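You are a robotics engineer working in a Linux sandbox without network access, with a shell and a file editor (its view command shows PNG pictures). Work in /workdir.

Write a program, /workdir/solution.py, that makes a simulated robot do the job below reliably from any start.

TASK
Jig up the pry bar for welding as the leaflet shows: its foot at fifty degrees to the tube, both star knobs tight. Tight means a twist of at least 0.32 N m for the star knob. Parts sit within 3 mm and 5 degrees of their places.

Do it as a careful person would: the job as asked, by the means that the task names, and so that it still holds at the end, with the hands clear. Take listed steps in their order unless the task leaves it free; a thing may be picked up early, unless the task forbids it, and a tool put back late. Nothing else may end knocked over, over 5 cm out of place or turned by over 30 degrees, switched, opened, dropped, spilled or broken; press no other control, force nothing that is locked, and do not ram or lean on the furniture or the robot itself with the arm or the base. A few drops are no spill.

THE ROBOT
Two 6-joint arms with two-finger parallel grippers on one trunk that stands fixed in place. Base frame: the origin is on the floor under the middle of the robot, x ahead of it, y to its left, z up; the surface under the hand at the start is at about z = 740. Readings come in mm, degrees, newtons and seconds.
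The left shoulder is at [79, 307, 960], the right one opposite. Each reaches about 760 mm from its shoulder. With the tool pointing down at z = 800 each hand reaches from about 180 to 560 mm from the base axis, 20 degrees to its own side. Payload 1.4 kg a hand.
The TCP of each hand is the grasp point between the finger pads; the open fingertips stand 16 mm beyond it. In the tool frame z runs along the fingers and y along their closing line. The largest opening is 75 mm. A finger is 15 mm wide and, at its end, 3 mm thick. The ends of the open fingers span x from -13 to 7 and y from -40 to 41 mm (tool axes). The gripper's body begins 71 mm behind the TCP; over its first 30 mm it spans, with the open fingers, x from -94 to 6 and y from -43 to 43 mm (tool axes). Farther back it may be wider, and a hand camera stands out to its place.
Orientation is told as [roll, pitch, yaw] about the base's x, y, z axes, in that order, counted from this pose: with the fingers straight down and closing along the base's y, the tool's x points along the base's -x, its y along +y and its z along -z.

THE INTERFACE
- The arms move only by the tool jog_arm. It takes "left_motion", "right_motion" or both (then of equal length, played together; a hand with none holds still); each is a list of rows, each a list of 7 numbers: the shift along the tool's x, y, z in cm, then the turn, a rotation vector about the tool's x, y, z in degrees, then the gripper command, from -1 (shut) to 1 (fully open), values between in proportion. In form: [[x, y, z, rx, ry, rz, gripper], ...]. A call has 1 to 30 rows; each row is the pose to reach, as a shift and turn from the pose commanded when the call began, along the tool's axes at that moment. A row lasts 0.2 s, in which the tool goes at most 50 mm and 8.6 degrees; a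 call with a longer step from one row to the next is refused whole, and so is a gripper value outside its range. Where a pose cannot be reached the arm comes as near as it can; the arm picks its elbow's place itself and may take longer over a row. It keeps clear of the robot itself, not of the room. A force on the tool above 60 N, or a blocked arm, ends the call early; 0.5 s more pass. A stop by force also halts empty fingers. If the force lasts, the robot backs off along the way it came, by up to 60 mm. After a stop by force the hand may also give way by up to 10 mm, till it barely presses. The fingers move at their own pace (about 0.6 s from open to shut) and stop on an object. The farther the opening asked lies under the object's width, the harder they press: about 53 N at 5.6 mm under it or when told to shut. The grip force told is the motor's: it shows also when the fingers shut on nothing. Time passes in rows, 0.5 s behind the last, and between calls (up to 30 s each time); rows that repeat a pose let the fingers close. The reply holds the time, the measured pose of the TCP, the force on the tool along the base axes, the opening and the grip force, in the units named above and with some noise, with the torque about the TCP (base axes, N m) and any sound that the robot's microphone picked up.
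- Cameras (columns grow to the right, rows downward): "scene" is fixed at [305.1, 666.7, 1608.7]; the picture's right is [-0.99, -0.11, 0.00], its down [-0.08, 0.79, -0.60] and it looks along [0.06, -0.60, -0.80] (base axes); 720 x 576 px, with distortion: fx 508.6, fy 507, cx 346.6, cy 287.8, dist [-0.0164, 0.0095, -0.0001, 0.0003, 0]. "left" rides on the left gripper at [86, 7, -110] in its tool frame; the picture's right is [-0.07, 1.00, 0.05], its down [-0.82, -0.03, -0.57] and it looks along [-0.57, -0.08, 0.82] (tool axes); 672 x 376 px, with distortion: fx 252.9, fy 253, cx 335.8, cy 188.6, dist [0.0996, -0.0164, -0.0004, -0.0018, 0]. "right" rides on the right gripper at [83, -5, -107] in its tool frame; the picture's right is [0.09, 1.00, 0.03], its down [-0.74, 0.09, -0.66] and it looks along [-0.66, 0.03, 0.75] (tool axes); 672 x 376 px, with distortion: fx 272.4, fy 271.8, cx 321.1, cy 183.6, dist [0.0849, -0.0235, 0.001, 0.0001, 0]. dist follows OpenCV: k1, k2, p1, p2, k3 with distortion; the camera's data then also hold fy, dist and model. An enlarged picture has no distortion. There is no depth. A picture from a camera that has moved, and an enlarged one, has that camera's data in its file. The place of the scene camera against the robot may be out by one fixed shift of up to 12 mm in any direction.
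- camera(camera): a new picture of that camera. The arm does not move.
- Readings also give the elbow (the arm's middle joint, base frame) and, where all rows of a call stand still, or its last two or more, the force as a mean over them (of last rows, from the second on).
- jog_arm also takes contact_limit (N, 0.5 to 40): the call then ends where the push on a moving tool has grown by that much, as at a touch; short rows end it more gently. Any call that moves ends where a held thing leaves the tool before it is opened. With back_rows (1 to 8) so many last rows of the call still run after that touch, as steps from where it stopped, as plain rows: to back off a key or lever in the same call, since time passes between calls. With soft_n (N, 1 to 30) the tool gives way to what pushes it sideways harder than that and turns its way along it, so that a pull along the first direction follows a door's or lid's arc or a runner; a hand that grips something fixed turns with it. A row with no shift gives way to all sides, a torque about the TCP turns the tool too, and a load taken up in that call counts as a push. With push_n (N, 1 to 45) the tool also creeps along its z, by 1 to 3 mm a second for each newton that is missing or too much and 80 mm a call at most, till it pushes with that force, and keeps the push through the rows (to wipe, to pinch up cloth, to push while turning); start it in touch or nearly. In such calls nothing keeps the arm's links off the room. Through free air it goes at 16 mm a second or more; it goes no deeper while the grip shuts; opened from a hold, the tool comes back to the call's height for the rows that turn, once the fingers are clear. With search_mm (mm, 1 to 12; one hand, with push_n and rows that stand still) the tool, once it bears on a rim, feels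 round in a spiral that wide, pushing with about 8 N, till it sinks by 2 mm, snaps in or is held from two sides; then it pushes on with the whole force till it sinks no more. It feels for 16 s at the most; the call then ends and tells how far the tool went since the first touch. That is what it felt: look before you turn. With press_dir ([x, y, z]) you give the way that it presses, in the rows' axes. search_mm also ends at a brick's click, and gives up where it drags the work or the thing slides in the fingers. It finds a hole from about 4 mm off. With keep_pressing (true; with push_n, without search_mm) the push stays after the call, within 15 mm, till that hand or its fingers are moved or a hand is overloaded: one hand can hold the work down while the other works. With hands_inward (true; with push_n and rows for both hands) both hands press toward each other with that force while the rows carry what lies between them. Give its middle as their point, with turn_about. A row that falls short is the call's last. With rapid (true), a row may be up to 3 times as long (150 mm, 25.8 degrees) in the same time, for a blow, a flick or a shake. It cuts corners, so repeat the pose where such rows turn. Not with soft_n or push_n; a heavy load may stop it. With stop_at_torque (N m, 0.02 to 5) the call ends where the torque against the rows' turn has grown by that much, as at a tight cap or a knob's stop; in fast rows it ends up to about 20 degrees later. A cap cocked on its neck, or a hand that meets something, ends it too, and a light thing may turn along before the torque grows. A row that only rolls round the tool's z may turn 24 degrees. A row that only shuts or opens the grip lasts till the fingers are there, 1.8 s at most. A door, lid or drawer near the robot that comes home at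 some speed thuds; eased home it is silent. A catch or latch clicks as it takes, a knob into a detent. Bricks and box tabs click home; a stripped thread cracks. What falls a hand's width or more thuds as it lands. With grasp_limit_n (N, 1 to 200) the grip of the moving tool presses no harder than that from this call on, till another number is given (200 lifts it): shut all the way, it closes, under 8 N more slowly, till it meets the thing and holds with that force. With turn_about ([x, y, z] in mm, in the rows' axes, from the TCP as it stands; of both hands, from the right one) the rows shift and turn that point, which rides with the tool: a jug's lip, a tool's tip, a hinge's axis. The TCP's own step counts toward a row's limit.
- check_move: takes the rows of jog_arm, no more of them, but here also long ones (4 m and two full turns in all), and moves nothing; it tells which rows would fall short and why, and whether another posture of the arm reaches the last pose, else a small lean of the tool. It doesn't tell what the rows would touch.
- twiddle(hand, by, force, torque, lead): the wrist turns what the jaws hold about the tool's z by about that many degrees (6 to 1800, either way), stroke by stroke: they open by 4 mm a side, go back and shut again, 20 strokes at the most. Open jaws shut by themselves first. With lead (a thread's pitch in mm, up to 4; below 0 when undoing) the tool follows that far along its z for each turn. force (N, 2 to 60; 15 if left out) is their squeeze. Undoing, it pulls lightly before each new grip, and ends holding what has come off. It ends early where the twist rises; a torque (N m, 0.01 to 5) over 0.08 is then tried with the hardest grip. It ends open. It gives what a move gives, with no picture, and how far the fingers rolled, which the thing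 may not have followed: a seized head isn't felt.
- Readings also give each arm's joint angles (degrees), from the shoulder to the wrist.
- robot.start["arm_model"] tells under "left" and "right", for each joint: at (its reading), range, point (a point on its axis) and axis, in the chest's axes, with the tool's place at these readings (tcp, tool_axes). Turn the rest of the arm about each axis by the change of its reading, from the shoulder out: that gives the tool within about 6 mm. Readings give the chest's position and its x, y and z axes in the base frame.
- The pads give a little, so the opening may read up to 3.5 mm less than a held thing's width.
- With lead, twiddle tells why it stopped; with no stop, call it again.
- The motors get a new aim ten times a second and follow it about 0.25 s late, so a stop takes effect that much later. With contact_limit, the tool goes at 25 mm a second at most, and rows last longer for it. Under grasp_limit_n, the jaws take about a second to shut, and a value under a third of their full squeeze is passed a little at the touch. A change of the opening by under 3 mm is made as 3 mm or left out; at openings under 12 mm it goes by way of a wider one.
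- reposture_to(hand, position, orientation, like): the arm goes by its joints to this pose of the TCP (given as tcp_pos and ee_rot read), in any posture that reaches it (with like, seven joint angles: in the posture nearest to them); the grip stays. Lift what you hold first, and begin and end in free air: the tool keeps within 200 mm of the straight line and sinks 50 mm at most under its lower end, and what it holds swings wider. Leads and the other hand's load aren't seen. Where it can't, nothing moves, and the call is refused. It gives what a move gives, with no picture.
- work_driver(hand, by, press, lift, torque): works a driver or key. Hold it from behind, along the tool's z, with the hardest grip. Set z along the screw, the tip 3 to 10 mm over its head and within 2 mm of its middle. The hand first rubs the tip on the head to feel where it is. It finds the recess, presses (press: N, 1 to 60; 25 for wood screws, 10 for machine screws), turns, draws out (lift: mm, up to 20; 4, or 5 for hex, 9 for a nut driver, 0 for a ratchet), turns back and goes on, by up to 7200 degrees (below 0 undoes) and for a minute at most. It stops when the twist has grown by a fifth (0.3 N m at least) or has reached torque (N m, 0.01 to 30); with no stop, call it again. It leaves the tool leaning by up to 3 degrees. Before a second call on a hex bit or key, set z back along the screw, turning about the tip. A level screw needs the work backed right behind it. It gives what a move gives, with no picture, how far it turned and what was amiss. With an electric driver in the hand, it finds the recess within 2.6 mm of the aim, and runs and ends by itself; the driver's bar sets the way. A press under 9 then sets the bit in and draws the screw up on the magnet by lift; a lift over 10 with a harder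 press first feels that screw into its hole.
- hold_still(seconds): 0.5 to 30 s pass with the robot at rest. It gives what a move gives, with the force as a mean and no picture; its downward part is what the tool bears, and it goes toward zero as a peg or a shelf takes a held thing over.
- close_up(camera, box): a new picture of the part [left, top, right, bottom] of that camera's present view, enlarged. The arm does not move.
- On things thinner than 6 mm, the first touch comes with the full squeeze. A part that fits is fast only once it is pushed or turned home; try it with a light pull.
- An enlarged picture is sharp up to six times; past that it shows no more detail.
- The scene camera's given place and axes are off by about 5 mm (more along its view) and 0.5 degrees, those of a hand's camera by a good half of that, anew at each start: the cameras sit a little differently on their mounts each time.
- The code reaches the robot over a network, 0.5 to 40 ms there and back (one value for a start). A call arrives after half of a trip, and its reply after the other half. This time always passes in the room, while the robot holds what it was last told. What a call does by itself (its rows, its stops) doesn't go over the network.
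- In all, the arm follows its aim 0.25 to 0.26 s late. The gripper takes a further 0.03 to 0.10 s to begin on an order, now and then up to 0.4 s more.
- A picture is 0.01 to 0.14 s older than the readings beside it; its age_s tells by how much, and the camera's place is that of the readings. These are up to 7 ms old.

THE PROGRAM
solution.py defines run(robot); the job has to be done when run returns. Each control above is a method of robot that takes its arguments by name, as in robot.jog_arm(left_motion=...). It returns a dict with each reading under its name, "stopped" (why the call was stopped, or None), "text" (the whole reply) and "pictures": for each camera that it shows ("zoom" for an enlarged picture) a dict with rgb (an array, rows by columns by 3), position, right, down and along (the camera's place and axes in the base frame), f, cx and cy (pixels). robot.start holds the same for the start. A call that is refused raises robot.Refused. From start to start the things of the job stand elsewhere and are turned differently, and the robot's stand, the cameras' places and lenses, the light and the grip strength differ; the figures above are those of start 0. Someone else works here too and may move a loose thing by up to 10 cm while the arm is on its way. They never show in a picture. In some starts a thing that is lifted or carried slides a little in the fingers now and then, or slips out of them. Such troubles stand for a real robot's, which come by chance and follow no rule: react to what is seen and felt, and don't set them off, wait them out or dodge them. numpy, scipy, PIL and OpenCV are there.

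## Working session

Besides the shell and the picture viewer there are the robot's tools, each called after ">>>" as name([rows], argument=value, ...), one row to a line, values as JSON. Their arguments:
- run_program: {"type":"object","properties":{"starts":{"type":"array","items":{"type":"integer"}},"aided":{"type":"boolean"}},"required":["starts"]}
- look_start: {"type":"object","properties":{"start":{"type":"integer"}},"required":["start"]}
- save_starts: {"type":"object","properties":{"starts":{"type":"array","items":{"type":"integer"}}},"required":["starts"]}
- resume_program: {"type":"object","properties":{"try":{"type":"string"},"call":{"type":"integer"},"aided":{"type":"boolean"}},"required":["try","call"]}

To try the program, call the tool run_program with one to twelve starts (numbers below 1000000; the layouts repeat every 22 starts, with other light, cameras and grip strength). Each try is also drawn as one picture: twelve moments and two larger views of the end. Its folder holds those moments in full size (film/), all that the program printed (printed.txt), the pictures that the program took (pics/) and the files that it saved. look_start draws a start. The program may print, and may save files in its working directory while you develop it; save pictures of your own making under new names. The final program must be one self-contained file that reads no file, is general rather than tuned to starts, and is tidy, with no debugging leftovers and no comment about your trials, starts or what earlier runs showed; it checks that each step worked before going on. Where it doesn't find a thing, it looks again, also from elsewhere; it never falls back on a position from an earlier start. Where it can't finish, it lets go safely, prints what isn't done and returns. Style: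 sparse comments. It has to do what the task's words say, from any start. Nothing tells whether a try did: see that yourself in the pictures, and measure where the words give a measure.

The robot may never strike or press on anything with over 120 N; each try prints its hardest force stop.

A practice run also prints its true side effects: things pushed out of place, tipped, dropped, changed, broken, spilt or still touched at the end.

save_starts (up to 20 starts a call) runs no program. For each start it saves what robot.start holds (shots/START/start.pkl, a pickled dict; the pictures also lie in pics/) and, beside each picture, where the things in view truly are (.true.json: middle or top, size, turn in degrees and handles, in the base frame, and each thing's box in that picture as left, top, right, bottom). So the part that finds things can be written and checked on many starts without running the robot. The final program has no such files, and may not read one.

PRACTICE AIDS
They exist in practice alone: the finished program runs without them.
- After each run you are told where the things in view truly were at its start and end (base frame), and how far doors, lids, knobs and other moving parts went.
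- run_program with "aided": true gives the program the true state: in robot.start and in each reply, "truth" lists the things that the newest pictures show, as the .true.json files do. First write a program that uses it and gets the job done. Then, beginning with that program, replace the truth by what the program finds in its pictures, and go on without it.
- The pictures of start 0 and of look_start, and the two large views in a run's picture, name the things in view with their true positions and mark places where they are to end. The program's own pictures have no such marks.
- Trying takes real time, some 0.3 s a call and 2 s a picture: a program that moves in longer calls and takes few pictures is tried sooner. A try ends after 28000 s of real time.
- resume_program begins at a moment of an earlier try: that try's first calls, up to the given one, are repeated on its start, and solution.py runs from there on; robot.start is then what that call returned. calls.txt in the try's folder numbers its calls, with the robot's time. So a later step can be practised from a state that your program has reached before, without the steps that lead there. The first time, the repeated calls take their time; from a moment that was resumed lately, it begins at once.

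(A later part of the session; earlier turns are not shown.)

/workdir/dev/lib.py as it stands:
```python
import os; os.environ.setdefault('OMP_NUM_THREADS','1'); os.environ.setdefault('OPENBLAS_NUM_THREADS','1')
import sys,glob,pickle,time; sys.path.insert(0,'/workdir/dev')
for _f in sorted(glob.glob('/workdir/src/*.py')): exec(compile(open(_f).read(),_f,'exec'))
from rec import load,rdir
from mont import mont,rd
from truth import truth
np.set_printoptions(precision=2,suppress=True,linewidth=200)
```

>>> run_program(starts=[147,148,149,150,151,152,153,154])

```text
start 147: the program ran to its end; ended at 1625 s after 1230 calls; force stops 0; side effects: none; picture: runs/053_start147/film.png
truly, at the start (base frame, mm): jig plate middle [532.0, 15.0, 777.0], turned 80.0 degrees; stop pin middle [291.0, -196.0, 775.0], turned 47.0 degrees; stop pin middle [270.0, -332.0, 775.0], turned 38.0 degrees; stop pin middle [332.0, -156.0, 757.0], turned -180.0 degrees; tube saddle middle [606.0, -437.0, 755.0], turned -124.0 degrees; clamp strap middle [507.0, -317.0, 772.0], turned -100.0 degrees; tube saddle middle [488.0, -246.0, 761.0], turned 80.0 degrees; clamp strap middle [496.0, -383.0, 772.0], turned -100.0 degrees; copper chill block middle [570.0, -260.0, 754.0], turned -141.0 degrees; angle block middle [379.0, -349.0, 759.0], turned -100.0 degrees; handle tube middle [554.0, 430.0, 766.0], turned 18.0 degrees; steel sleeve middle [555.0, 328.0, 762.0], turned -37.0 degrees; forged bar foot middle [445.0, 323.0, 768.0], turned 162.0 degrees; star knob middle [603.0, 322.0, 756.0], turned -42.0 degrees; star knob middle [648.0, 367.0, 756.0], turned 133.0 degrees; bar parts board middle [560.0, 371.0, 745.0], turned -94.0 degrees
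truly, at the end (base frame, mm): jig plate middle [532.0, 15.0, 777.0], turned 80.0 degrees; stop pin middle [638.0, 88.0, 770.0], turned 108.0 degrees; stop pin middle [549.0, -179.0, 770.0], turned -163.0 degrees; stop pin middle [594.0, 166.0, 770.0], turned 0.0 degrees; tube saddle middle [575.0, -29.0, 769.0], turned -100.0 degrees; clamp strap middle [538.0, -22.0, 780.0], turned 81.0 degrees; tube saddle middle [559.0, -121.0, 769.0], turned 80.0 degrees; clamp strap middle [521.0, -115.0, 780.0], turned 80.0 degrees; copper chill block middle [587.0, 37.0, 762.0], turned -95.0 degrees; angle block middle [544.0, 138.0, 768.0], turned 80.0 degrees; handle tube middle [577.0, -17.0, 786.0], turned 80.0 degrees; steel sleeve middle [586.0, 38.0, 794.0], turned 149.0 degrees; forged bar foot middle [591.0, 148.0, 783.0], turned 130.0 degrees; star knob middle [532.0, -22.0, 818.0], turned 95.0 degrees; star knob middle [516.0, -113.0, 818.0], turned -107.0 degrees; jig parts board middle [431.0, -304.0, 761.0], turned -100.0 degrees
The pry bar is jigged up.

start 148: the program ran to its end; ended at 1357 s after 1007 calls; force stops 0; side effects: none; picture: runs/053_start148/film.png
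truly, at the start (base frame, mm): jig plate middle [535.0, 84.0, 782.0], turned -103.0 degrees; stop pin middle [289.0, -321.0, 762.0], turned 178.0 degrees; stop pin middle [352.0, -125.0, 762.0], turned -11.0 degrees; stop pin middle [301.0, -254.0, 762.0], turned -162.0 degrees; tube saddle middle [316.0, -179.0, 760.0], turned -163.0 degrees; clamp strap middle [472.0, -193.0, 777.0], turned -13.0 degrees; tube saddle middle [402.0, -208.0, 766.0], turned 167.0 degrees; clamp strap middle [535.0, -208.0, 777.0], turned -13.0 degrees; copper chill block middle [420.0, -130.0, 759.0], turned 49.0 degrees; angle block middle [496.0, -319.0, 765.0], turned -13.0 degrees; handle tube middle [611.0, 494.0, 775.0], turned 160.0 degrees; steel sleeve middle [654.0, 434.0, 769.0], turned 18.0 degrees; forged bar foot middle [483.0, 399.0, 774.0], turned 60.0 degrees; star knob middle [613.0, 375.0, 763.0], turned -137.0 degrees; star knob middle [686.0, 344.0, 763.0], turned 7.0 degrees; jig parts board middle [455.0, -267.0, 766.0], turned -13.0 degrees
truly, at the end (base frame, mm): jig plate middle [535.0, 84.0, 782.0], turned -103.0 degrees; stop pin middle [428.0, 19.0, 775.0], turned 70.0 degrees; stop pin middle [529.0, 273.0, 775.0], turned 74.0 degrees; stop pin middle [467.0, -59.0, 775.0], turned -162.0 degrees; tube saddle middle [516.0, 217.0, 774.0], turned -102.0 degrees; clamp strap middle [531.0, 120.0, 785.0], turned -102.0 degrees; tube saddle middle [496.0, 128.0, 774.0], turned -102.0 degrees; clamp strap middle [552.0, 208.0, 785.0], turned -103.0 degrees; copper chill block middle [482.0, 66.0, 767.0], turned -146.0 degrees; angle block middle [517.0, -34.0, 773.0], turned -103.0 degrees; handle tube middle [494.0, 117.0, 791.0], turned -102.0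 degrees; steel sleeve middle [483.0, 65.0, 798.0], turned 108.0 degrees; forged bar foot middle [471.0, -42.0, 788.0], turned -53.0 degrees; star knob middle [557.0, 207.0, 821.0], turned -47.0 degrees; star knob middle [537.0, 119.0, 821.0], turned 16.0 degrees
The pry bar is jigged up.

start 149: the program ran to its end; ended at 1379 s after 1027 calls; force stops 0; side effects: none; picture: runs/053_start149/film.png
truly, at the start (base frame, mm): jig plate middle [458.0, 80.0, 788.0], turned -85.0 degrees; stop pin middle [348.0, -185.0, 770.0], turned 171.0 degrees; stop pin middle [676.0, -238.0, 770.0], turned -61.0 degrees; stop pin middle [371.0, -341.0, 770.0], turned 97.0 degrees; tube saddle middle [461.0, -135.0, 762.0], turned -74.0 degrees; clamp strap middle [587.0, -251.0, 783.0], turned -79.0 degrees; tube saddle middle [548.0, -197.0, 773.0], turned 101.0 degrees; clamp strap middle [647.0, -299.0, 763.0], turned -92.0 degrees; copper chill block middle [621.0, -184.0, 767.0], turned 87.0 degrees; angle block middle [489.0, -318.0, 772.0], turned -79.0 degrees; handle tube middle [360.0, 467.0, 783.0], turned -176.0 degrees; steel sleeve middle [376.0, 363.0, 777.0], turned 109.0 degrees; forged bar foot middle [319.0, 363.0, 782.0], turned 141.0 degrees; star knob middle [428.0, 350.0, 771.0], turned 6.0 degrees; star knob middle [510.0, 392.0, 771.0], turned 167.0 degrees; bar parts board middle [380.0, 401.0, 761.0], turned -82.0 degrees
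truly, at the end (base frame, mm): jig plate middle [458.0, 80.0, 788.0], turned -85.0 degrees; stop pin middle [383.0, -9.0, 782.0], turned 19.0 degrees; stop pin middle [398.0, 245.0, 782.0], turned -30.0 degrees; stop pin middle [439.0, -66.0, 782.0], turned 30.0 degrees; tube saddle middle [403.0, 191.0, 780.0], turned 96.0 degrees; clamp strap middle [444.0, 111.0, 790.0], turned -85.0 degrees; tube saddle middle [411.0, 108.0, 780.0], turned 95.0 degrees; clamp strap middle [437.0, 194.0, 790.0], turned -85.0 degrees; copper chill block middle [416.0, 48.0, 774.0], turned -113.0 degrees; angle block middle [476.0, -29.0, 779.0], turned -84.0 degrees; handle tube middle [412.0, 97.0, 796.0], turned -84.0 degrees; steel sleeve middle [418.0, 47.0, 803.0], turned -83.0 degrees; forged bar foot middle [439.0, -48.0, 793.0], turned -35.0 degrees; star knob middle [442.0, 195.0, 824.0], turned -20.0 degrees; star knob middle [449.0, 112.0, 824.0], turned 164.0 degrees
The pry bar is jigged up.

start 150: the program ran to its end; ended at 1421 s after 1169 calls; force stops 0; side effects: none; picture: runs/053_start150/film.png
truly, at the start (base frame, mm): jig plate middle [527.0, 23.0, 788.0], turned -121.0 degrees; stop pin middle [287.0, -141.0, 773.0], turned -25.0 degrees; stop pin middle [188.0, -416.0, 755.0], turned 90.0 degrees; stop pin middle [256.0, -174.0, 773.0], turned 163.0 degrees; tube saddle middle [348.0, -194.0, 772.0], turned -116.0 degrees; clamp strap middle [432.0, -307.0, 783.0], turned -119.0 degrees; tube saddle middle [432.0, -235.0, 772.0], turned -115.0 degrees; clamp strap middle [405.0, -364.0, 783.0], turned -124.0 degrees; copper chill block middle [508.0, -270.0, 765.0], turned -116.0 degrees; angle block middle [299.0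, -303.0, 770.0], turned -115.0 degrees; handle tube middle [724.0, 375.0, 779.0], turned 171.0 degrees; steel sleeve middle [675.0, 258.0, 774.0], turned -171.0 degrees; forged bar foot middle [537.0, 306.0, 779.0], turned 63.0 degrees; star knob middle [708.0, 314.0, 767.0], turned -4.0 degrees; star knob middle [801.0, 253.0, 767.0], turned -131.0 degrees; jig parts board middle [362.0, -274.0, 772.0], turned -116.0 degrees
truly, at the end (base frame, mm): jig plate middle [527.0, 23.0, 788.0], turned -121.0 degrees; stop pin middle [414.0, -96.0, 781.0], turned 24.0 degrees; stop pin middle [582.0, 211.0, 781.0], turned 101.0 degrees; stop pin middle [401.0, -7.0, 781.0], turned 160.0 degrees; tube saddle middle [551.0, 160.0, 780.0], turned -120.0 degrees; clamp strap middle [536.0, 60.0, 791.0], turned -121.0 degrees; tube saddle middle [504.0, 80.0, 780.0], turned -121.0 degrees; clamp strap middle [584.0, 140.0, 791.0], turned -121.0 degrees; copper chill block middle [469.0, 23.0, 773.0], turned 146.0 degrees; angle block middle [472.0, -87.0, 779.0], turned -120.0 degrees; handle tube middle [497.0, 69.0, 797.0], turned -121.0 degrees; steel sleeve middle [469.0, 21.0, 805.0], turned 120.0 degrees; forged bar foot middle [424.0, -80.0, 794.0], turned -70.0 degrees; star knob middle [589.0, 137.0, 838.0], turned -46.0 degrees; star knob middle [837.0, 250.0, 767.0], turned -127.0 degrees
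Setback: the pin is not where it was.
Setback: the pin is not where it was.
Setback: something keeps the fingers from the sleeve.
Setback: no knob can be brought to its place.
Setback: no knob can be brought to its place.
Setback: no knob can be brought to its place.
Setback: no knob can be brought to its place.
Setback: something keeps the fingers from the knob.
Setback: the jaws missed the knob.
Setback: the knob is not where it was.
Setback: no knob can be brought to its place.
Setback: no knob can be brought to its place.
Setback: the jaws missed the knob.
Setback: no knob can be brought to its place.
Setback: the knob is out of reach.
Not done: a knob is not in its place; a knob is not tight; a knob is not tight.

start 151: the program ran to its end; ended at 1312 s after 1034 calls; force stops 0; side effects: none; picture: runs/053_start151/film.png
truly, at the start (base frame, mm): jig plate middle [429.0, 193.0, 785.0], turned -83.0 degrees; stop pin middle [310.0, -129.0, 784.0], turned -15.0 degrees; stop pin middle [415.0, -48.0, 784.0], turned -71.0 degrees; stop pin middle [308.0, -340.0, 751.0], turned -175.0 degrees; tube saddle middle [421.0, -89.0, 768.0], turned 93.0 degrees; clamp strap middle [551.0, -151.0, 780.0], turned -87.0 degrees; tube saddle middle [516.0, -84.0, 768.0], turned 87.0 degrees; clamp strap middle [594.0, -235.0, 757.0], turned -156.0 degrees; copper chill block middle [601.0, -80.0, 761.0], turned 17.0 degrees; angle block middle [429.0, -211.0, 767.0], turned -87.0 degrees; handle tube middle [345.0, 587.0, 777.0], turned -161.0 degrees; steel sleeve middle [367.0, 514.0, 771.0], turned -23.0 degrees; forged bar foot middle [282.0, 461.0, 777.0], turned -153.0 degrees; star knob middle [408.0, 460.0, 764.0], turned 49.0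 degrees; star knob middle [487.0, 501.0, 764.0], turned -176.0 degrees; jig parts board middle [472.0, -155.0, 769.0], turned -87.0 degrees
truly, at the end (base frame, mm): jig plate middle [429.0, 193.0, 785.0], turned -83.0 degrees; stop pin middle [346.0, 90.0, 778.0], turned 163.0 degrees; stop pin middle [356.0, 379.0, 778.0], turned -36.0 degrees; stop pin middle [412.0, 26.0, 778.0], turned -107.0 degrees; tube saddle middle [364.0, 318.0, 777.0], turned 97.0 degrees; clamp strap middle [402.0, 322.0, 788.0], turned -83.0 degrees; tube saddle middle [374.0, 224.0, 777.0], turned 97.0 degrees; clamp strap middle [413.0, 228.0, 788.0], turned -84.0 degrees; copper chill block middle [382.0, 156.0, 770.0], turned 52.0 degrees; angle block middle [452.0, 68.0, 776.0], turned -83.0 degrees; handle tube middle [376.0, 211.0, 795.0], turned -83.0 degrees; steel sleeve middle [383.0, 155.0, 802.0], turned -45.0 degrees; forged bar foot middle [410.0, 45.0, 792.0], turned -34.0 degrees; star knob middle [407.0, 323.0, 827.0], turned -40.0 degrees; star knob middle [418.0, 229.0, 827.0], turned -64.0 degrees; bar parts board middle [363.0, 518.0, 753.0], turned -84.0 degrees
Setback: the strap sits 4.8 mm and 4.4 degrees off.
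The pry bar is jigged up.

start 152: the simulator could not run this start; take another

start 153: the program ran to its end; ended at 1161 s after 856 calls; force stops 0; side effects: none; picture: runs/053_start153/film.png
truly, at the start (base frame, mm): jig plate middle [393.0, 225.0, 773.0], turned -82.0 degrees; stop pin middle [467.0, 19.0, 742.0], turned 5.0 degrees; stop pin middle [281.0, -177.0, 754.0], turned 151.0 degrees; stop pin middle [403.0, -4.0, 754.0], turned 11.0 degrees; tube saddle middle [405.0, -57.0, 758.0], turned 102.0 degrees; clamp strap middle [531.0, -94.0, 768.0], turned -78.0 degrees; tube saddle middle [490.0, -39.0, 758.0], turned 102.0 degrees; clamp strap middle [556.0, -185.0, 747.0], turned -35.0 degrees; copper chill block middle [565.0, -23.0, 752.0], turned 58.0 degrees; angle block middle [431.0, -165.0, 757.0], turned -78.0 degrees; handle tube middle [357.0, 638.0, 766.0], turned -1.0 degrees; steel sleeve middle [312.0, 557.0, 761.0], turned -147.0 degrees; forged bar foot middle [240.0, 506.0, 766.0], turned 155.0 degrees; star knob middle [398.0, 510.0, 755.0], turned -126.0 degrees; star knob middle [441.0, 579.0, 755.0], turned -86.0 degrees; bar parts board middle [357.0, 582.0, 745.0], turned -91.0 degrees
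truly, at the end (base frame, mm): jig plate middle [393.0, 225.0, 773.0], turned -82.0 degrees; stop pin middle [381.0, 74.0, 767.0], turned -151.0 degrees; stop pin middle [323.0, 393.0, 767.0], turned 17.0 degrees; stop pin middle [319.0, 130.0, 767.0], turned -106.0 degrees; tube saddle middle [330.0, 338.0, 765.0], turned 98.0 degrees; clamp strap middle [378.0, 257.0, 776.0], turned -82.0 degrees; tube saddle middle [342.0, 252.0, 765.0], turned 97.0 degrees; clamp strap middle [366.0, 342.0, 776.0], turned -82.0 degrees; angle block middle [417.0, 114.0, 764.0], turned -82.0 degrees; handle tube middle [343.0, 242.0, 782.0], turned -83.0 degrees; steel sleeve middle [349.0, 191.0, 788.0], turned -114.0 degrees; forged bar foot middle [378.0, 91.0, 779.0], turned -32.0 degrees; star knob middle [370.0, 343.0, 811.0], turned -100.0 degrees; star knob middle [382.0, 258.0, 811.0], turned -159.0 degrees; jig parts board middle [461.0, -109.0, 758.0], turned -78.0 degrees; bar parts board middle [357.0, 582.0, 745.0], turned -91.0 degrees
The pry bar is jigged up.

start 154: the program ran to its end; ended at 1449 s after 1108 calls; force stops 0; side effects: none; picture: runs/053_start154/film.png
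truly, at the start (base frame, mm): jig plate middle [490.0, 9.0, 779.0], turned 76.0 degrees; stop pin middle [278.0, -227.0, 766.0], turned 38.0 degrees; stop pin middle [255.0, -164.0, 761.0], turned 89.0 degrees; stop pin middle [352.0, -348.0, 766.0], turned -168.0 degrees; tube saddle middle [215.0, -205.0, 759.0], turned -109.0 degrees; clamp strap middle [459.0, -308.0, 775.0], turned -95.0 degrees; tube saddle middle [436.0, -245.0, 764.0], turned 85.0 degrees; clamp strap middle [454.0, -368.0, 775.0], turned -95.0 degrees; copper chill block middle [510.0, -251.0, 758.0], turned -118.0 degrees; angle block middle [191.0, -393.0, 759.0], turned -60.0 degrees; handle tube middle [562.0, 425.0, 775.0], turned 173.0 degrees; steel sleeve middle [521.0, 291.0, 769.0], turned -20.0 degrees; forged bar foot middle [484.0, 381.0, 773.0], turned 160.0 degrees; star knob middle [568.0, 313.0, 763.0], turned 143.0 degrees; star knob middle [658.0, 273.0, 763.0], turned -41.0 degrees; jig parts board middle [389.0, -302.0, 765.0], turned -95.0 degrees
truly, at the end (base frame, mm): jig plate middle [490.0, 9.0, 779.0], turned 76.0 degrees; stop pin middle [556.0, 142.0, 773.0], turned -141.0 degrees; stop pin middle [492.0, -168.0, 773.0], turned -6.0 degrees; stop pin middle [590.0, 69.0, 773.0], turned 176.0 degrees; tube saddle middle [526.0, -34.0, 772.0], turned -104.0 degrees; clamp strap middle [472.0, -107.0, 782.0], turned 76.0 degrees; tube saddle middle [505.0, -116.0, 772.0], turned 75.0 degrees; clamp strap middle [492.0, -25.0, 782.0], turned 76.0 degrees; copper chill block middle [540.0, 26.0, 766.0], turned 85.0 degrees; angle block middle [509.0, 119.0, 771.0], turned 76.0 degrees; handle tube middle [528.0, -22.0, 788.0], turned 76.0 degrees; steel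 sleeve middle [541.0, 26.0, 794.0], turned -47.0 degrees; forged bar foot middle [551.0, 126.0, 785.0], turned 127.0 degrees; star knob middle [488.0, -24.0, 816.0], turned 78.0 degrees; star knob middle [467.0, -106.0, 816.0], turned 0.0 degrees; jig parts board middle [390.0, -302.0, 765.0], turned -95.0 degrees
Setback: the pin is not where it was.
Setback: the sleeve is not where it was.
The pry bar is jigged up.
```

```bash
cd /workdir; ls runs/053_start150 | head; cd dev; python score.py - <<'E'
147 plate 532 15 777 80 pin 638 88 770 108 pin 549 -179 770 -163 pin 594 166 770 0 saddle 575 -29 769 -100 strap 538 -22 780 81 saddle 559 -121 769 80 strap 521 -115 780 80 chill 587 37 762 -95 block 544 138 768 80 tube 577 -17 786 80 sleeve 586 38 794 149 foot 591 148 783 130 knob 532 -22 818 95 knob 516 -113 818 -107
148 plate 535 84 782 -103 pin 428 19 775 70 pin 529 273 775 74 pin 467 -59 775 -162 saddle 516 217 774 -102 strap 531 120 785 -102 saddle 496 128 774 -102 strap 552 208 785 -103 chill 482 66 767 -146 block 517 -34 773 -103 tube 494 117 791 -102 sleeve 483 65 798 108 foot 471 -42 788 -53 knob 557 207 821 -47 knob 537 119 821 16
149 plate 458 80 788 -85 pin 383 -9 782 19 pin 398 245 782 -30 pin 439 -66 782 30 saddle 403 191 780 96 strap 444 111 790 -85 saddle 411 108 780 95 strap 437 194 790 -85 chill 416 48 774 -113 block 476 -29 779 -84 tube 412 97 796 -84 sleeve 418 47 803 -83 foot 439 -48 793 -35 knob 442 195 824 -20 knob 449 112 824 164
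151 plate 429 193 785 -83 pin 346 90 778 163 pin 356 379 778 -36 pin 412 26 778 -107 saddle 364 318 777 97 strap 402 322 788 -83 saddle 374 224 777 97 strap 413 228 788 -84 chill 382 156 770 52 block 452 68 776 -83 tube 376 211 795 -83 sleeve 383 155 802 -45 foot 410 45 792 -34 knob 407 323 827 -40 knob 418 229 827 -64
153 plate 393 225 773 -82 pin 381 74 767 -151 pin 323 393 767 17 pin 319 130 767 -106 saddle 330 338 765 98 strap 378 257 776 -82 saddle 342 252 765 97 strap 366 342 776 -82 block 417 114 764 -82 tube 343 242 782 -83 sleeve 349 191 788 -114 foot 378 91 779 -32 knob 370 343 811 -100 knob 382 258 811 -159
154 plate 490 9 779 76 pin 556 142 773 -141 pin 492 -168 773 -6 pin 590 69 773 176 saddle 526 -34 772 -104 strap 472 -107 782 76 saddle 505 -116 772 75 strap 492 -25 782 76 chill 540 26 766 85 block 509 119 771 76 tube 528 -22 788 76 sleeve 541 26 794 -47 foot 551 126 785 127 knob 488 -24 816 78 knob 467 -106 816 0
E
```

```text
calls.txt
film
film.png
pics
printed.txt
solution.py
147 14 max 1.2 tilt 0 tu 0.8,-0.0,-0.4/0 sl 1.0,0.5,0.4/0 fo 0.4,-0.6,-0.2/0 st 0.9/1 1.0/0 kz 0.3 0.3
148 14 max 1.8 tilt 0 tu 0.8,0.8,0.3/1 sl 0.1,1.7,0.3/0 fo 0.6,-0.7,0.4/0 st 1.2/1 0.5/0 kz -0.1 -0.1
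149 14 max 2.3 tilt 0 tu 0.8,0.5,-0.1/1 sl 1.2,1.9,0.4/0 fo 0.3,1.6,-0.2/0 st 0.9/0 0.7/0 kz -0.3 -0.3
151 14 max 1.2 tilt 0 tu 1.1,0.4,0.2/0 sl 0.6,0.9,-0.2/0 fo 0.6,-0.4,0.5/-1 st 0.8/0 0.4/-1 kz 0.1 0.1
153 13 max 1.9 tilt 0 tu -0.5,-0.6,0.2/-1 sl -0.8,-1.7,-0.5/0 fo -0.1,-0.3,0.2/0 st 0.7/0 1.0/0 kz 0.1 0.1
154 14 max 1.5 tilt 0 tu 1.4,0.4,0.3/0 sl 0.6,-0.6,-0.3/0 fo 0.7,0.1,0.2/1 st 0.5/0 0.3/0 kz -0.2 -0.2
```

```bash
cd /workdir; cat src/g_plan.py
```

```text
# ---------------------------------------------------------------- planning

ROUND = spin(np.arange(0, 360, 15.0))
# The poses of a part that cannot be told from the plain one.
SYMMETRY = {"pin": ROUND, "chill": ROUND, "saddle": ROUND[::12], "knob": ROUND[::4],
            "sleeve": np.vstack([ROUND, turned(ROUND, 180 * X, 17 * Z)])}
# How far each part goes down between first meeting the jig and sitting in its place.
DEPTH = {"chill": 12, "saddle": 12, "pin": 13, "block": 12, "tube": 17, "sleeve": 20, "foot": 35, "strap": 23, "knob": 6}
# The ways in which the jaws can close on a part, each with the spots to close on.
PINCHES = {
    "pin": [(Y, box([0], [0], (-7, 6, 16, 26))), (Z, [(0, 0, 9)])],
    "chill": [(Y, box([0], [0], (-6.5, 7.5, 11))), (Z, [(11, 0, 7)])],
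    "saddle": [(X, [(0, 0, 8), (0, 19, 8), (0, 24, 20), (0, 0, -6.5)]), (Y, box((0, 7), [0], (7, 14, 21))),
               (Y, box((-6, 0, 6), [24], (21, 24.3)))],
    "block": [(rot(-3 * Z) @ Y, box((0, 13, 26, 40), [0], (7, 19))), (Z, box((0, 17, 34, 52), (-10, 10), [13]))],
    "tube": [(Y, box((-125, -94, -62, -36, -12), [0], [10])), (Z, box((-94, -62, -30), (-12, 12), [10]))],
    "sleeve": [(Y, box([0], [0], (17, 28))), (Z, [(0, 0, 17)])],
    "foot": [(Y, box((16, 31), [-12], (5, 22, 39))), (rot(6.75 * Z) @ Y, box((52, 69), [-10], (5, 22, 39))),
             (Z, box((36, 52, 68), [-10], [22]))],
    "strap": [(X, box([0], (-30, -10, 10, 34), [40])), (X, box([0], [36], (8, 24))), (Y, [(0, 36, 14)]),
              (Z, box([0], (-35, -14, 14), [40])), *[(rot(a * Y) @ X, box([0], (-8, 8), [40])) for a in (-24, 24)]],
    "knob": [(Y, box([0], [0], (10, 15))), (X, box([0], [0], (10, 15))), (Z, [(13, 0, 15)])],
}
PAD = np.array([(x, 0, TIP - z) for z in np.r_[1:27:2, 29:66:4] for x in np.arange(5, -6.5 - 0.9 * z, -2 - 3 * (z > 27))])
PLAY, EDGE_GRIP_COST = 8.0, 7.0
# Where no grip can be reached, the jaws may close askew by these turns.
SKEWS = np.vstack([at_height(circle(angle, 8))[:, [0, 2, 1]] for angle in (12, 22, 32)])
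# The foot goes in tip first and drawn back, where its taper leaves room; it then pushes the tube home and slides on.
TIP_FIRST = pose([(-28, -3.8, 38), (-8, 0.2, 36), (2.5, -0.8, 36)], rot(8 * Y))

Hold = collections.namedtuple("Hold", "cost grip width pose")
Route = collections.namedtuple("Route", "cost legs pose", defaults=[None])


def symmetry(kind, scale):
    poses = SYMMETRY.get(kind, ROUND[:1])
    return pose(poses[:, :3, 3] * scale, poses[:, :3, :3])


def pinches(kind, shape, scale, hand_points):
    """The sound grips on a part: what speaks against each, the tool's pose in the part's frame, and the width."""
    rows, weight = [], shape.filling[0].mean(0)
    turns = (rot(np.outer(np.arange(0, 360, 15), Y))[:, None] @ rot([0 * Z, 180 * Z])).reshape(-1, 3, 3)
    depths = pose(np.outer(np.array([2.5, 6, 11]) - TIP, Z))
    for way, spots in PINCHES[kind]:
        for spot in np.multiply(spots, scale):
            on_axis = len(SYMMETRY.get(kind, ())) > 1 and norm(spot[:2]) == 0
            R = rot(align(Y, way) * (way[1] < 1)) @ turns[::1 + on_axis]
            grips = (pose(spot, R)[:, None] @ depths).reshape(-1, 4, 4)
            solids = shape.body.solids[:2] if kind == "saddle" and spot @ way > 20 else shape.body.solids
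            first, last = Body(solids).span(apply(grips, PAD), way)
            low, high = first.min(1, keepdims=True), last.max(1, keepdims=True)
            touch = (first < low + 1.2) & (last > high - 1.2) & (PAD[:, 2] > -12)
            if kind in ("pin", "chill", "sleeve") and way[2] == 0:
                touch &= np.abs(apply(grips, PAD)[..., 0]) < 1.5
            count = touch.sum(1, keepdims=True) + 1e-6
            middle = touch @ PAD / count
            spread = (norm(PAD - middle[:, None]) * touch).sum(1) / count[:, 0] + 1e-6
            lever = norm(np.cross(apply(grips, middle[:, None])[:, 0] - weight, way))
            grips = shifted(grips, (low + high) / 2 * way)
            cost = (5 + WEIGHT.get(kind, 0.8) * lever / 12) / spread + {0: 0, 1: 1.5}.get(way[2], EDGE_GRIP_COST)
            sound = (spread > 1.5) & (high - low < OPEN - PLAY)[:, 0]
            sound &= (shape.body.distance(apply(grips, hand_points)) > 0.07 * norm(hand_points)).all(1)
            sound &= shape.body.distance(apply(grips, finger_points((high - low + PLAY)[:, None])), 3).min(1) > 2.4
            rows += zip(cost[sound], grips[sound], (high - low)[sound, 0])
    return [np.array(column) for column in zip(*rows)]


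def jaw_span(shape, grips):
    """How far a part reaches to either side between the fingers."""
    x, y, z = np.moveaxis(apply(np.float32(inv(grips)), shape.skin), -1, 0)
    between = (z < TIP + 1.5) & (x < 7.5) & (x > -8.5 - 0.9 * (TIP - z))
    return np.where(between, y, 99).min(-1), np.where(between, y, -99).max(-1)


def slack(arm, tools, widths, obstacles, floor=-np.inf):
    """How much more room than it wants the hand has at each of these poses."""
    shut, wider = (np.float32(np.vstack([finger_points(width), PALM_SKIN, arm.fitting_points])) for width in (0, 1))
    widths, wanted = np.float32(np.broadcast_to(widths, len(tools))), 0.035 * norm(shut - TIP * Z)
    spare = np.full(len(tools), 8.0)
    for step in (9, 1):
        hopeful = np.flatnonzero(spare > -3)
        for i in np.array_split(hopeful, len(hopeful) // (300 * step) + 1):
            points = apply(np.float32(tools[i]), shut[::step] + np.multiply.outer(widths[i], (wider - shut)[::step]))
            spare[i] = (np.minimum(obstacles.distance(points, 14), points[..., 2] - floor) - wanted[::step]).min(1)
    return spare


def shortfall(value, enough, unit_size, least):
    return np.where(value < least, np.inf, (np.maximum(enough - value, 0) / unit_size) ** 2)


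def backed(tool, distance):
    return tool @ pose(-distance * Z)


def cheapest(costs, groups):
    """The index of the lowest finite cost of each group, in the order of their costs."""
    order = np.argsort(costs)[:np.isfinite(costs).sum()]
    return order[np.sort(np.unique(groups[order], return_index=True)[1])]


def varied(holds, count):
    """The best holds that differ from each other."""
    holds = sorted((hold for hold in holds if hold.cost < np.inf), key=COST)
    grips = np.reshape([hold.grip for hold in holds], (-1, 4, 4))
    return [holds[i] for i in distinct((grips[:, :3] * (25, 0, 30, 1)).reshape(-1, 12), count, 9.5)]


COST = operator.attrgetter("cost")


class Planner:
    """Chooses the grips by which a part gets from where it is to its place, from hand to hand if need be."""

    def __init__(self, room, kind):
        self.room, self.kind, self.shape = room, kind, room.shapes[kind]
        hand_points = np.vstack([PALM_SKIN] + [arm.housing for arm in room.arms])
        self.costs, self.grips, self.widths = pinches(kind, self.shape, room.plate.scale, hand_points)
        self.symmetry, self.plain_costs = symmetry(kind, room.plate.scale), self.costs

    def refresh(self):
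        self.costs = self.plain_costs

    def tire_of(self, grip):
        """Makes a grip and its like dearer, so that a repeated attempt comes to use another."""
        distance, angle = gap(self.grips, (self.symmetry @ grip)[:, None])
        self.costs = self.costs + (distance + angle < 20).any(0)

    def rate(self, arm, tools, widths, obstacles, placing, leeway=0.0, via=()):
        """What speaks against each of these tool poses."""
        costs = np.full(len(tools), np.inf)
        i = np.flatnonzero((tools[:, 2, 2] < 0.1) & (inverse(arm.base, tools)[1] > -15))
        if not len(i):
            return costs
        tools, openings = tools[i], widths[i] + PLAY
        passed = [shifted(tools, (DEPTH[self.kind] + 12) * Z), backed(tools, 35)] + [each[i] for each in via]
        q, margin = arm.joints(np.array([tools] + passed), 3)
        q, margin = q[:3], np.minimum(margin[0], margin.min(0) + 2)
        elevation = unit((tools @ arm.given_mount - tools)[:, :3, 3])[:, 2]
        cost = (angle_between(tools[:, :3, 2], -Z) / 50) ** 2 + shortfall(margin, 7, 5, 0.5 - leeway)
        cost += shortfall(elevation, 0.55, 0.3 if placing else 0.5, -0.2)
        sight_lines = np.multiply.outer(np.linspace(0.3, 1, 8), arm.given_mount[:3, 3] - np.outer((0, 70), Z)).reshape(-1, 3)
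        cost += shortfall(self.room.trunk.distance(apply(tools, sight_lines)).min(1), 15, 8, -np.inf)
        k = np.flatnonzero(cost < np.inf)
        cost[k] += shortfall(slack(arm, tools[k], openings[k], obstacles, self.room.bench), 3.5, 2.5, -0.5 - leeway / 2)
        k = np.flatnonzero(cost < np.inf)
        for k in np.array_split(k, len(k) // 300 + 1)[:len(k)]:
            gaps = self.room.clearance(arm, q[:, k], obstacles + self.room.parked(arm.partner), hand=False)
            cost[k] += shortfall(gaps.reshape(3, -1).min(0), 30, 14, 3 - leeway)
            cost[k] += shortfall(slack(arm, backed(tools[k], 20), openings[k], obstacles), 2, 2.5, -1 - leeway / 2)
        costs[i] = cost
        return costs

    def holds(self, arm, poses, obstacles, placing, held=None, via=()):
        """The holds that an arm can have on the part at any of these poses: with any grip, or with the one it has."""
        costs, grips, widths = (np.array([value]) for value in held[:3]) if held else (self.costs, self.grips, self.widths)
        s, g = np.indices((len(poses), len(grips))).reshape(2, -1)
        leeway = 3.0 * bool(held)
        cost = costs[g] + self.rate(arm, shifted(poses, leeway * Z)[s] @ grips[g], widths[g], obstacles, placing, leeway,
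                                    [poses[s] @ T @ grips[g] for T in via])
        return [Hold(cost[k], grips[g[k]], widths[g[k]], poses[s[k]]) for k in cheapest(cost, g * 4 + s % 4)]

    def skew_holds(self, arm, part, obstacles):
        """Holds in which the jaws close askew on a lying part, with the poses into which they may turn it."""
        poses = (part.T @ self.symmetry)[::1 + (len(self.symmetry) > 6)]
        s, g, k = np.indices((len(poses), len(self.grips), len(SKEWS))).reshape(3, -1)
        tools = poses[s] @ self.grips[g] @ turned(np.eye(4), SKEWS, (TIP - 6) * Z)[k]
        i = np.flatnonzero((tools[:, 2, 2] < -0.3) & (inverse(arm.base, tools)[1] > -15) & (self.costs[g] < 5))
        i = i[arm.joints(tools[i], 2)[1] > 0] if len(i) else i
        i = self.room.rng.permutation(i)[:4000]
        low, high = jaw_span(part.shape, inv(part.T) @ tools[i])
        tools, widths, g = tools[i] @ pose(np.outer(low + high, Y / 2)), high - low, g[i]
        cost = self.costs[g] + 2 + norm(SKEWS[k[i]]) / 6
        cost[(widths > OPEN - PLAY) | (widths < self.widths[g] - 1)] = np.inf
        i = np.flatnonzero(cost < np.inf)
        cost[i] += self.rate(arm, tools[i], widths[i], obstacles + part.body, False)
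        return [Hold(cost[k], self.grips[g[k]], widths[k], tools[k] @ inv(self.grips[g[k]])) for k in cheapest(cost, g)]

    def partners(self, arm, hold, others):
        """What it costs to join a hold with each of the other hand's, and that hand's grip in doing so."""
        taker = arm.partner
        grips = self.symmetry[:, None] @ np.array([other.grip for other in others])
        widths = np.array([other.width for other in others]) + PLAY
        local = inv(hold.grip) @ grips
        s, g = np.nonzero(local[..., 2, 2] < 0.6)
        cost = np.full(grips.shape[:2], np.inf)
        cost[s, g] = 4 + shortfall(slack(taker, local[s, g], widths[g], jaws(hold.width + 3) + arm.fittings), 6, 2.5, 0.5)
        return cost.min(0), grips[cost.argmin(0), np.arange(len(others))]

    def meeting(self, arm, grip, other_grip):
        """A pose in the air, low over the work, at which both hands can have these grips on the part."""
        room, hands = self.room, ((arm, grip), (arm.partner, other_grip))
        spots = room.rng.uniform((300, -150, room.bench + 90), (540, 200, room.bench + 280), (12000, 3))
        R = Rotation.from_quat(room.rng.normal(size=(len(spots), 4))).as_matrix()
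        poses = pose(spots - R @ self.shape.centre, R)
        for hand, held in hands:
            poses = poses[inverse(hand.base, poses @ held)[1] > 4]
        if not len(poses):
            return None
        q, margin = zip(*[hand.joints(np.array([poses @ held, backed(poses @ held, 60)]), 2) for hand, held in hands])
        centres = apply(poses, [self.shape.centre])[:, 0]
        cost = shortfall(np.min(margin, (0, 1)), 18, 8, 3) + centres[:, 2] / 60 + norm(centres - room.plate.centre) / 100
        cost += sum(np.maximum((poses @ held)[:, 2, 2], 0) for _, held in hands)
        cost += shortfall(90 - np.abs(q)[..., 4].max((0, 1)), 40, 12, 8)
        obstacles = room.standing() + room.trunk
        for i in np.argsort(cost)[:min(80, np.isfinite(cost).sum())]:
            if obstacles.distance(apply(poses[i], self.shape.skin)).min() > 30 and all(
                    room.clearance(hand, q[k][:, i], obstacles).min() > 25
                    and room.clearance(hand, q[k][:, i], hand.partner.body(q[1 - k][0, i]), hand=False).min() > 20
                    for k, (hand, _) in enumerate(hands)):
                return poses[i]
        return None

    def extended(self, route, others):
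        """The routes that go on from this one by handing the part over."""
        arm, hold = route.legs[-1]
        costs, grips = self.partners(arm, hold, others) if others else ((), ())
        return [Route(route.cost + cost + other.cost, route.legs + [(arm.partner, other._replace(grip=grip))])
                for cost, grip, other in zip(costs, grips, others) if cost < np.inf]

    def routes(self, starts, ends):
        """Chains of holds that lead from a starting hold to a final one, the cheapest first."""
        found, chains = [], []
        for arm, holds in starts.items():
            final = {hold.grip.tobytes(): hold for hold in ends[arm][::-1]}
            found += [Route(hold.cost + end.cost, [(arm, hold)], end.pose)
                      for hold in holds if (end := final.get(hold.grip.tobytes()))]
            chains += [Route(hold.cost, [(arm, hold)]) for hold in varied(holds, 14)]
        finals = {arm: varied(holds, 40) for arm, holds in ends.items()}
        free = varied(map(Hold, self.costs, self.grips, self.widths, self.grips), 120)
        for _ in range(3):
            bound = min([chain.cost for chain in chains], default=np.inf) + 5
            yield from sorted((route for route in found if route.cost < bound), key=COST)[:6]
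            found = [route for route in found if route.cost >= bound]
            found += [route for chain in chains for route in self.extended(chain, finals[chain.legs[-1][0].partner])]
            yield from sorted((route for route in found if route.cost < bound + 6), key=COST)[:6]
            found = [route for route in found if route.cost >= bound + 6]
            longer = {id(route.legs[-1][1].pose): route for route in sorted(
                (route for chain in chains for route in self.extended(chain, free)), key=COST, reverse=True)}
            chains = sorted(longer.values(), key=COST)[:30]
        yield from sorted((route for route in found if route.cost < np.inf), key=COST)[:20]

    def route(self, starts, ends):
        """The cheapest route whose handovers can be reached, with the pose to which the part goes first."""
        for route in self.routes(starts, ends):
            meetings = [self.meeting(arm, a.grip, b.grip) for (arm, a), (_, b) in zip(route.legs, route.legs[1:])]
            if all(meeting is not None for meeting in meetings):
                return route._replace(pose=meetings[0]) if meetings else route
        return None
```

```bash
cd /workdir; cat src/i_job.py
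```

```text
# ----------------------------------------------------------------- the job

Place = collections.namedtuple("Place", "kind spot height yaw", defaults=(0, 0))
KNOB_SEAT, KNOB_START = 45, 52
SUPPORTS = [Place("chill", CHILL_HOLE)] + [Place("saddle", hole) for hole in SADDLE_HOLES]
PINS, BLOCK = [Place("pin", hole) for hole in PIN_HOLES], Place("block", BLOCK_HOLES[0])
TUBE, SLEEVE, FOOT = Place("tube", CHILL_HOLE, 15), Place("sleeve", CHILL_HOLE, 15), Place("foot", (86.6, -74.4), 0, 50)
STRAPS, KNOBS = [Place("strap", stud) for stud in STUDS], [Place("knob", stud, KNOB_START) for stud in STUDS]
STEPS = [SUPPORTS, PINS, [BLOCK], [TUBE], [SLEEVE], [FOOT], STRAPS, KNOBS]
HELD_DOWN_BY = {**dict.fromkeys(SUPPORTS, [TUBE]), TUBE: STRAPS, **{strap: [knob] for strap, knob in zip(STRAPS, KNOBS)}}
PRESSED_BY = dict(zip(PINS, (TUBE, FOOT, FOOT)))
TOLERANCE, SURE = np.array([3.0, 5.0]), 0.7
# The sleeve goes along with the tube, so that mainly its height tells whether it sits.
SLEEVE_WEIGHTS = np.array([0.4, 0.4, 1])
SETBACKS = (Trouble, ValueError, IndexError, cv2.error)


class Job:
    def __init__(self, robot):
        self.room = Room(robot)
        self.filled, self.tight, self.awkward = {}, set(), collections.Counter()
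        self.hands, self.planners, self.sure = None, {}, SURE

    def get_ready(self):
        room = self.room
        if not room.plate:
            room.find_plate()
        room.rescale(np.mean(room.learn_arms()))
        self.set_up()
        self.take_stock()

    def set_up(self):
        self.hands = Hands(self.room)
        self.planners = {kind: Planner(self.room, kind) for kind in KIT}

    def holder(self):
        return next((arm for arm in self.room.arms if arm.load), None)

    def loose_parts(self):
        return [part for part in self.room.parts if part not in self.room.seated]

    def recheck(self, parts, views):
        """Keeps those of the parts that the pictures still show."""
        room = self.room
        for part in parts:
            again = match(room, part.kind, part.shape, part.T[None], views, room.standing(part))
            part.T = again.T
            if again.merit < self.sure - 0.08:
                room.parts.remove(part)

    def search_bench(self):
        """Looks over the whole bench for the boards and the parts; returns guesses for those still missing."""
        room = self.room
        views = room.survey(AREA, room.likely_spots(300), 8, (220, 340))
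        del room.fixtures[2:]
        board = Search(room, views).board([jig_board_shape(room.plate.scale)], 0.45)
        room.recalibrate(views, [room.plate] + [board] * bool(board))
        Search(room, views).board([bar_board_shape(stretch) for stretch in (0.95, 1, 1.06)], 0.34)
        self.recheck(self.loose_parts(), views)
        return Search(room, views).parts(self.sure)

    def take_stock(self):
        for guess in sorted(self.search_bench(), key=MERIT, reverse=True):
            if guess.merit > 0.35 and guess.kind in missing_kinds(self.room):
                self.look_round(guess.centre, 30 + guess.shape.radius / 2)

    def look_round(self, centre, radius):
        """Looks closely at a patch of the bench, for the parts that are missing."""
        views, area = self.room.survey_patch(centre, radius, 3 + (radius > 100))
        self.recheck([part for part in self.loose_parts() if norm((part.centre - centre)[:2]) < radius], views)
        Search(self.room, views, area).parts(self.sure - 0.02)

    def goals(self, place):
        goal = self.room.plate.at(*place[1:])
        if place == SLEEVE and TUBE in self.filled:
            goal[:2, 3] = self.filled[TUBE].T[:2, 3]
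        return goal @ (ROUND if place.kind == "knob" else self.planners[place.kind].symmetry)

    def misfit(self, part, place):
        """How far a part is from its place, in mm and degrees."""
        goals, weights = self.goals(place), SLEEVE_WEIGHTS if part.kind == "sleeve" else 1
        distance = norm((apply(goals, [part.shape.centre]) - part.centre) * weights)
        angle = angle_between(goals[:, :3, 2], part.T[:3, 2]) if len(goals) > 2 else gap(goals, part.T)[1]
        return distance.min(), angle.min()

    def roughly_in(self, place):
        return [part for part in self.room.parts if part.kind == place.kind and self.misfit(part, place)[0] < 12]

    def covered(self, place):
        return any(other in self.filled for other in HELD_DOWN_BY.get(place, ()))

    def sits(self, part, place):
        """Asks for a margin as long as the part can still be set anew."""
        return np.max(self.misfit(part, place) / TOLERANCE) < (1 if self.covered(place) else 0.75)

    def verify(self, part, place, arm=None):
        """Measures whether a part sits in its place: from where the arm is, and in doubt from more sides."""
        room, hands = self.room, self.hands
        with contextlib.suppress(Lost):
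            if arm and hands.look_at(part, arm, SET_IN, 0.3 if hands.sight_jig(arm) else 2) and self.sits(part, place):
                return True
        spots = apply(part.T, part.shape.filling[0][:20])
        room.clear_view(spots)
        hands.follow_jig()
        views, arm = hands.pictures([None], part, 20), room.nearest_arm(part.centre)
        for _ in room.tour(arm, spots, 3, (150, 260), room.bench + 85, np.tile(0.3 * np.eye(3), (len(spots), 1, 1))):
            if hands.sight_jig(arm):
                views += hands.pictures([arm], part, 20)
        hands.locate(part, views, (4, 10), 0.3)
        return self.sits(part, place)

    def accept(self, part, place):
        """Counts a part as seated, and from now on as a landmark of the jig."""
        goals = self.goals(place)
        goal = goals[gap(goals, part.T)[1].argmin()]
        part.T = levelled(part, goal)
        if part.kind in ("chill", "saddle", "pin", "block", "knob"):
            part.T[:3, 3] = goal[:3, 3]
        self.filled[place] = part
        self.room.seated = list(self.filled.values())

    def vacate(self, place):
        self.filled.pop(place, None)
        self.tight.discard(place)
        self.room.seated = list(self.filled.values())

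    def plan(self, part, goals):
        """The best way to bring a part to one of these poses, or None."""
        room, planner, holder = self.room, self.planners[part.kind], self.holder()
        obstacles = room.standing(part) + room.trunk
        via = TIP_FIRST[::2] if part.kind == "foot" else ()
        ends = {arm: planner.holds(arm, goals, obstacles, True, None, via) for arm in room.arms}
        if holder:
            held = Hold(0.0, inv(holder.grip), holder.width + 1, part.T)
            ends[holder] += planner.holds(holder, goals, obstacles, True, held, via)
            return planner.route({holder: [held]}, ends)
        starts = {arm: planner.holds(arm, part.T @ planner.symmetry, obstacles, False) for arm in room.arms}
        route = planner.route(starts, ends)
        if route and route.legs[0][1].cost < 9:
            return route
        return planner.route({arm: starts[arm] + planner.skew_holds(arm, part, obstacles) for arm in room.arms}, ends)

    def take(self, part, goals, route):
        """Gets the part into a hand that can bring it to one of the goals; returns that hand and that goal."""
        if not self.holder():
            arm, hold = route.legs[0]
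            self.planners[part.kind].tire_of(hold.grip)
            self.hands.pick(arm, part, hold, DEPTH[part.kind] + 15)
        for _ in range(6):
            route = self.plan(part, goals)
            if not route:
                break
            if len(route.legs) == 1:
                return self.holder(), route.pose
            _, hold = route.legs[1]
            self.planners[part.kind].tire_of(hold.grip)
            self.hands.hand_over(self.holder(), hold.grip, hold.width, route.pose)
        self.put_aside()
        raise Trouble(f"the {part.kind} cannot be brought to its place as it is held")

    def resting_places(self, part, rests, boards):
        """Poses in which the part lies by itself on one of the boards."""
        room, poses = self.room, [np.zeros((0, 4, 4))]
        R = rot(room.rng.uniform(0, 360, (400, 1)) * Z) @ np.array(rests)[room.rng.integers(len(rests), size=400), :3, :3]
        for board in boards:
            spots = apply(board.T, at_height(room.rng.uniform((-130, -75), (130, 75), (len(R), 2))))
            tried = pose(spots - R @ part.shape.centre, R)
            tried[:, 2, 3] = board.body.high[0, 2] - (R[:, 2] @ part.shape.corners.T).min(1)
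            others = room.standing(part, board) + Body(board.body.solids[1:])
            poses.append(tried[others.distance(apply(tried, part.shape.skin[::3])).min(1) > 15][:60])
        return np.concatenate(poses)

    def put_aside(self):
        """Lays down what a hand holds: on a firm face if the grip allows, else as it is held."""
        room, arm = self.room, self.holder()
        part, obstacles = arm.load, room.standing() + room.trunk
        held = Hold(0.0, inv(arm.grip), arm.width + 1, part.T)
        firm, shaky = ([T for T, tilt in part.shape.rests if tilt > least] for least in (12, 0))
        hanging = [pose(R=rot(angle * Y)) @ arm.grip for angle in (180, 160)]
        for rests, boards in itertools.product((firm, shaky, hanging), (room.fixtures[2:], [room.plate])):
            holds = self.planners[part.kind].holds(arm, self.resting_places(part, rests, boards), obstacles, True, held)
            if holds:
                return self.hands.set_down(arm, holds[0].pose)
        raise Trouble(f"there is no place to lay the {part.kind} down")

    def loosen(self, part):
        """Deals with a part for which no way is found: looks at it more closely, and then slides it elsewhere."""
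        self.awkward[part] += 1
        if self.awkward[part] % 4 == 0:
            return self.take_stock()
        if self.awkward[part] % 4 > 1:
            self.hands.drag(self.room.nearest_arm(part.centre), part)
        self.look_round(part.centre, 70 + part.shape.radius / 2)

    def bring(self, part, place, route):
        """Takes a part to its place and lets it go; returns the arm that did so."""
        hands, sliding = self.hands, part.kind in SLIDING
        if sliding and not self.holder() and (part in self.roughly_in(place) or self.covered(place)):
            (arm, hold), goal = route.legs[0], self.goals(place)[0]
            hands.pick(arm, part, hold, 0)
            if not self.covered(place):
                hands.aim(arm, goal, 0)
                hands.lower(arm, goal, wiggles=2)
        else:
            arm, goal = self.take(part, self.goals(place), route)
            hands.seat(arm, goal @ pose(1.5 * X * (part.kind == "tube")))
        hands.true_up(arm, goal) if sliding else hands.let_go(arm)
        return arm

    def candidates(self, places):
        """Pairs of a part and one of these places that is meant for it, and in which none of the other parts lies."""
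        holder, kinds = self.holder(), {place.kind for place in places}
        parts = [part for part in self.loose_parts() if part.kind in kinds]
        for part, place in itertools.product([holder.load] if holder else parts, places):
            others = sum((other.body for other in parts if other is not part), Body())
            if part.kind == place.kind and others.distance(apply(self.goals(place)[0], part.shape.skin)).min() > 1:
                yield part, place

    def fit_one(self, places):
        """Fills one of these places."""
        pairs = list(self.candidates(places))
        options = [(route, part, place) for part, place in pairs if (route := self.plan(part, self.goals(place)))]
        if not options:
            self.sure = max(self.sure - 0.04 * (not pairs), 0.5)
            self.put_aside() if self.holder() else self.loosen(pairs[0][0]) if pairs else self.take_stock()
            raise Trouble(f"no {places[0].kind} " + ("can be brought to its place" if pairs else "is to be seen"))
        route, part, place = min(options, key=lambda option: option[0].cost)
        try:
            arm = self.bring(part, place, route)
        except Lost:
            # A part that slips out at the last moment may have dropped right in.
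            if self.holder() or part not in self.roughly_in(place):
                raise
            arm = None
        if not self.verify(part, place, arm):
            raise Trouble("the {} sits {:.1f} mm and {:.1f} degrees off".format(part.kind, *self.misfit(part, place)))
        self.accept(part, place)
        self.planners[part.kind].refresh()
        self.sure = SURE

    def tighten(self, place):
        knob, seat = self.filled[place], place._replace(height=KNOB_SEAT)
        self.room.seated.remove(knob)
        try:
            arm = self.hands.screw(knob, self.goals(seat)[0])
            self.hands.look_at(knob, arm, np.diag([1, 1, 0.05, 1, 1, 0.003]))
            if not self.verify(knob, seat, arm):
                raise Trouble("the knob binds before it is down on its strap")
            self.accept(knob, seat)
            self.filled[place] = self.filled.pop(seat)
            self.tight.add(place)
        finally:
            self.room.seated = list(self.filled.values())

    def review(self):
        """Looks whether all that was seated still sits in its place."""
        room, views = self.room, self.hands.follow_jig()
        for place, part in list(self.filled.items()):
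            fit = max((Fit([part], views, room.standing(part), FLAT, reaches) for reaches in ((2, 1), (8, 4, 2, 1))),
                      key=SUPPORT)
            seen = Thing(part.kind, part.shape, fit.T)
            if part.kind != "knob" and fit.expected.sum() > 0.4 * part.shape.aspects[3].mean():
                if fit.support < 0.35 or norm(seen.centre - part.centre) > (1.8 if self.sits(seen, place) else 0.9):
                    self.vacate(place)
                    if any(self.verify(part, place) for _ in range(3 if self.covered(place) else 1)):
                        self.accept(part, place)

    def relieve_pins(self):
        """Where a stop pin leans in its hole, has the part that presses on it set anew instead."""
        for place, pressing in PRESSED_BY.items():
            if place not in self.filled and self.roughly_in(place) and self.roughly_in(pressing):
                self.accept(self.roughly_in(place)[0], place)
                self.vacate(pressing)

    def recover(self, trouble, count):
        lost = isinstance(trouble, Lost) and trouble.part in self.loose_parts()
        if self.holder() and (lost or count % 3 == 0):
            self.put_aside()
        if lost:
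            self.room.parts.remove(trouble.part)
            self.look_round(trouble.part.centre, 100 + trouble.part.shape.radius / 2)

    def advance(self):
        """Does the next thing that the leaflet asks for; tells whether there was one."""
        if not self.hands:
            self.get_ready()
        if not self.holder():
            self.review()
            self.relieve_pins()
        for step in STEPS:
            places = [place for place in step if place not in self.filled]
            if any(self.covered(place) and (place != TUBE or self.tight) for place in places):
                return False
            if places:
                self.fit_one(places)
                return True
        for place in KNOBS:
            if place not in self.tight:
                self.tighten(place)
                return True
        return False

    def work(self):
        pending, attempts = [], collections.Counter()
        while max(attempts.values(), default=0) < 12:
            stage = len(self.filled) + len(self.tight)
            attempts[stage] += 1
            try:
                if pending:
                    self.recover(*pending.pop())
                if not self.advance():
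                    return
            except (*SETBACKS, self.room.robot.Refused) as trouble:
                print(f"Setback: {trouble}.")
                pending = [(trouble.with_traceback(None), attempts[stage])]

    def leave(self):
        """Empties the hands and takes them clear of the work."""
        for _ in range(3):
            with contextlib.suppress(*SETBACKS):
                if self.holder():
                    self.put_aside()
        for arm in list(self.room.berths) * 2:
            with contextlib.suppress(*SETBACKS):
                self.room.park(arm)

    def undone(self):
        empty = [f"a {place.kind} is not in its place" for step in STEPS for place in step if place not in self.filled]
        return empty + ["a knob is not tight" for place in KNOBS if place not in self.tight]


def run(robot):
    job = Job(robot)
    job.work()
    job.leave()
    print("Not done: " + "; ".join(job.undone()) + "." if job.undone() else "The pry bar is jigged up.")
```

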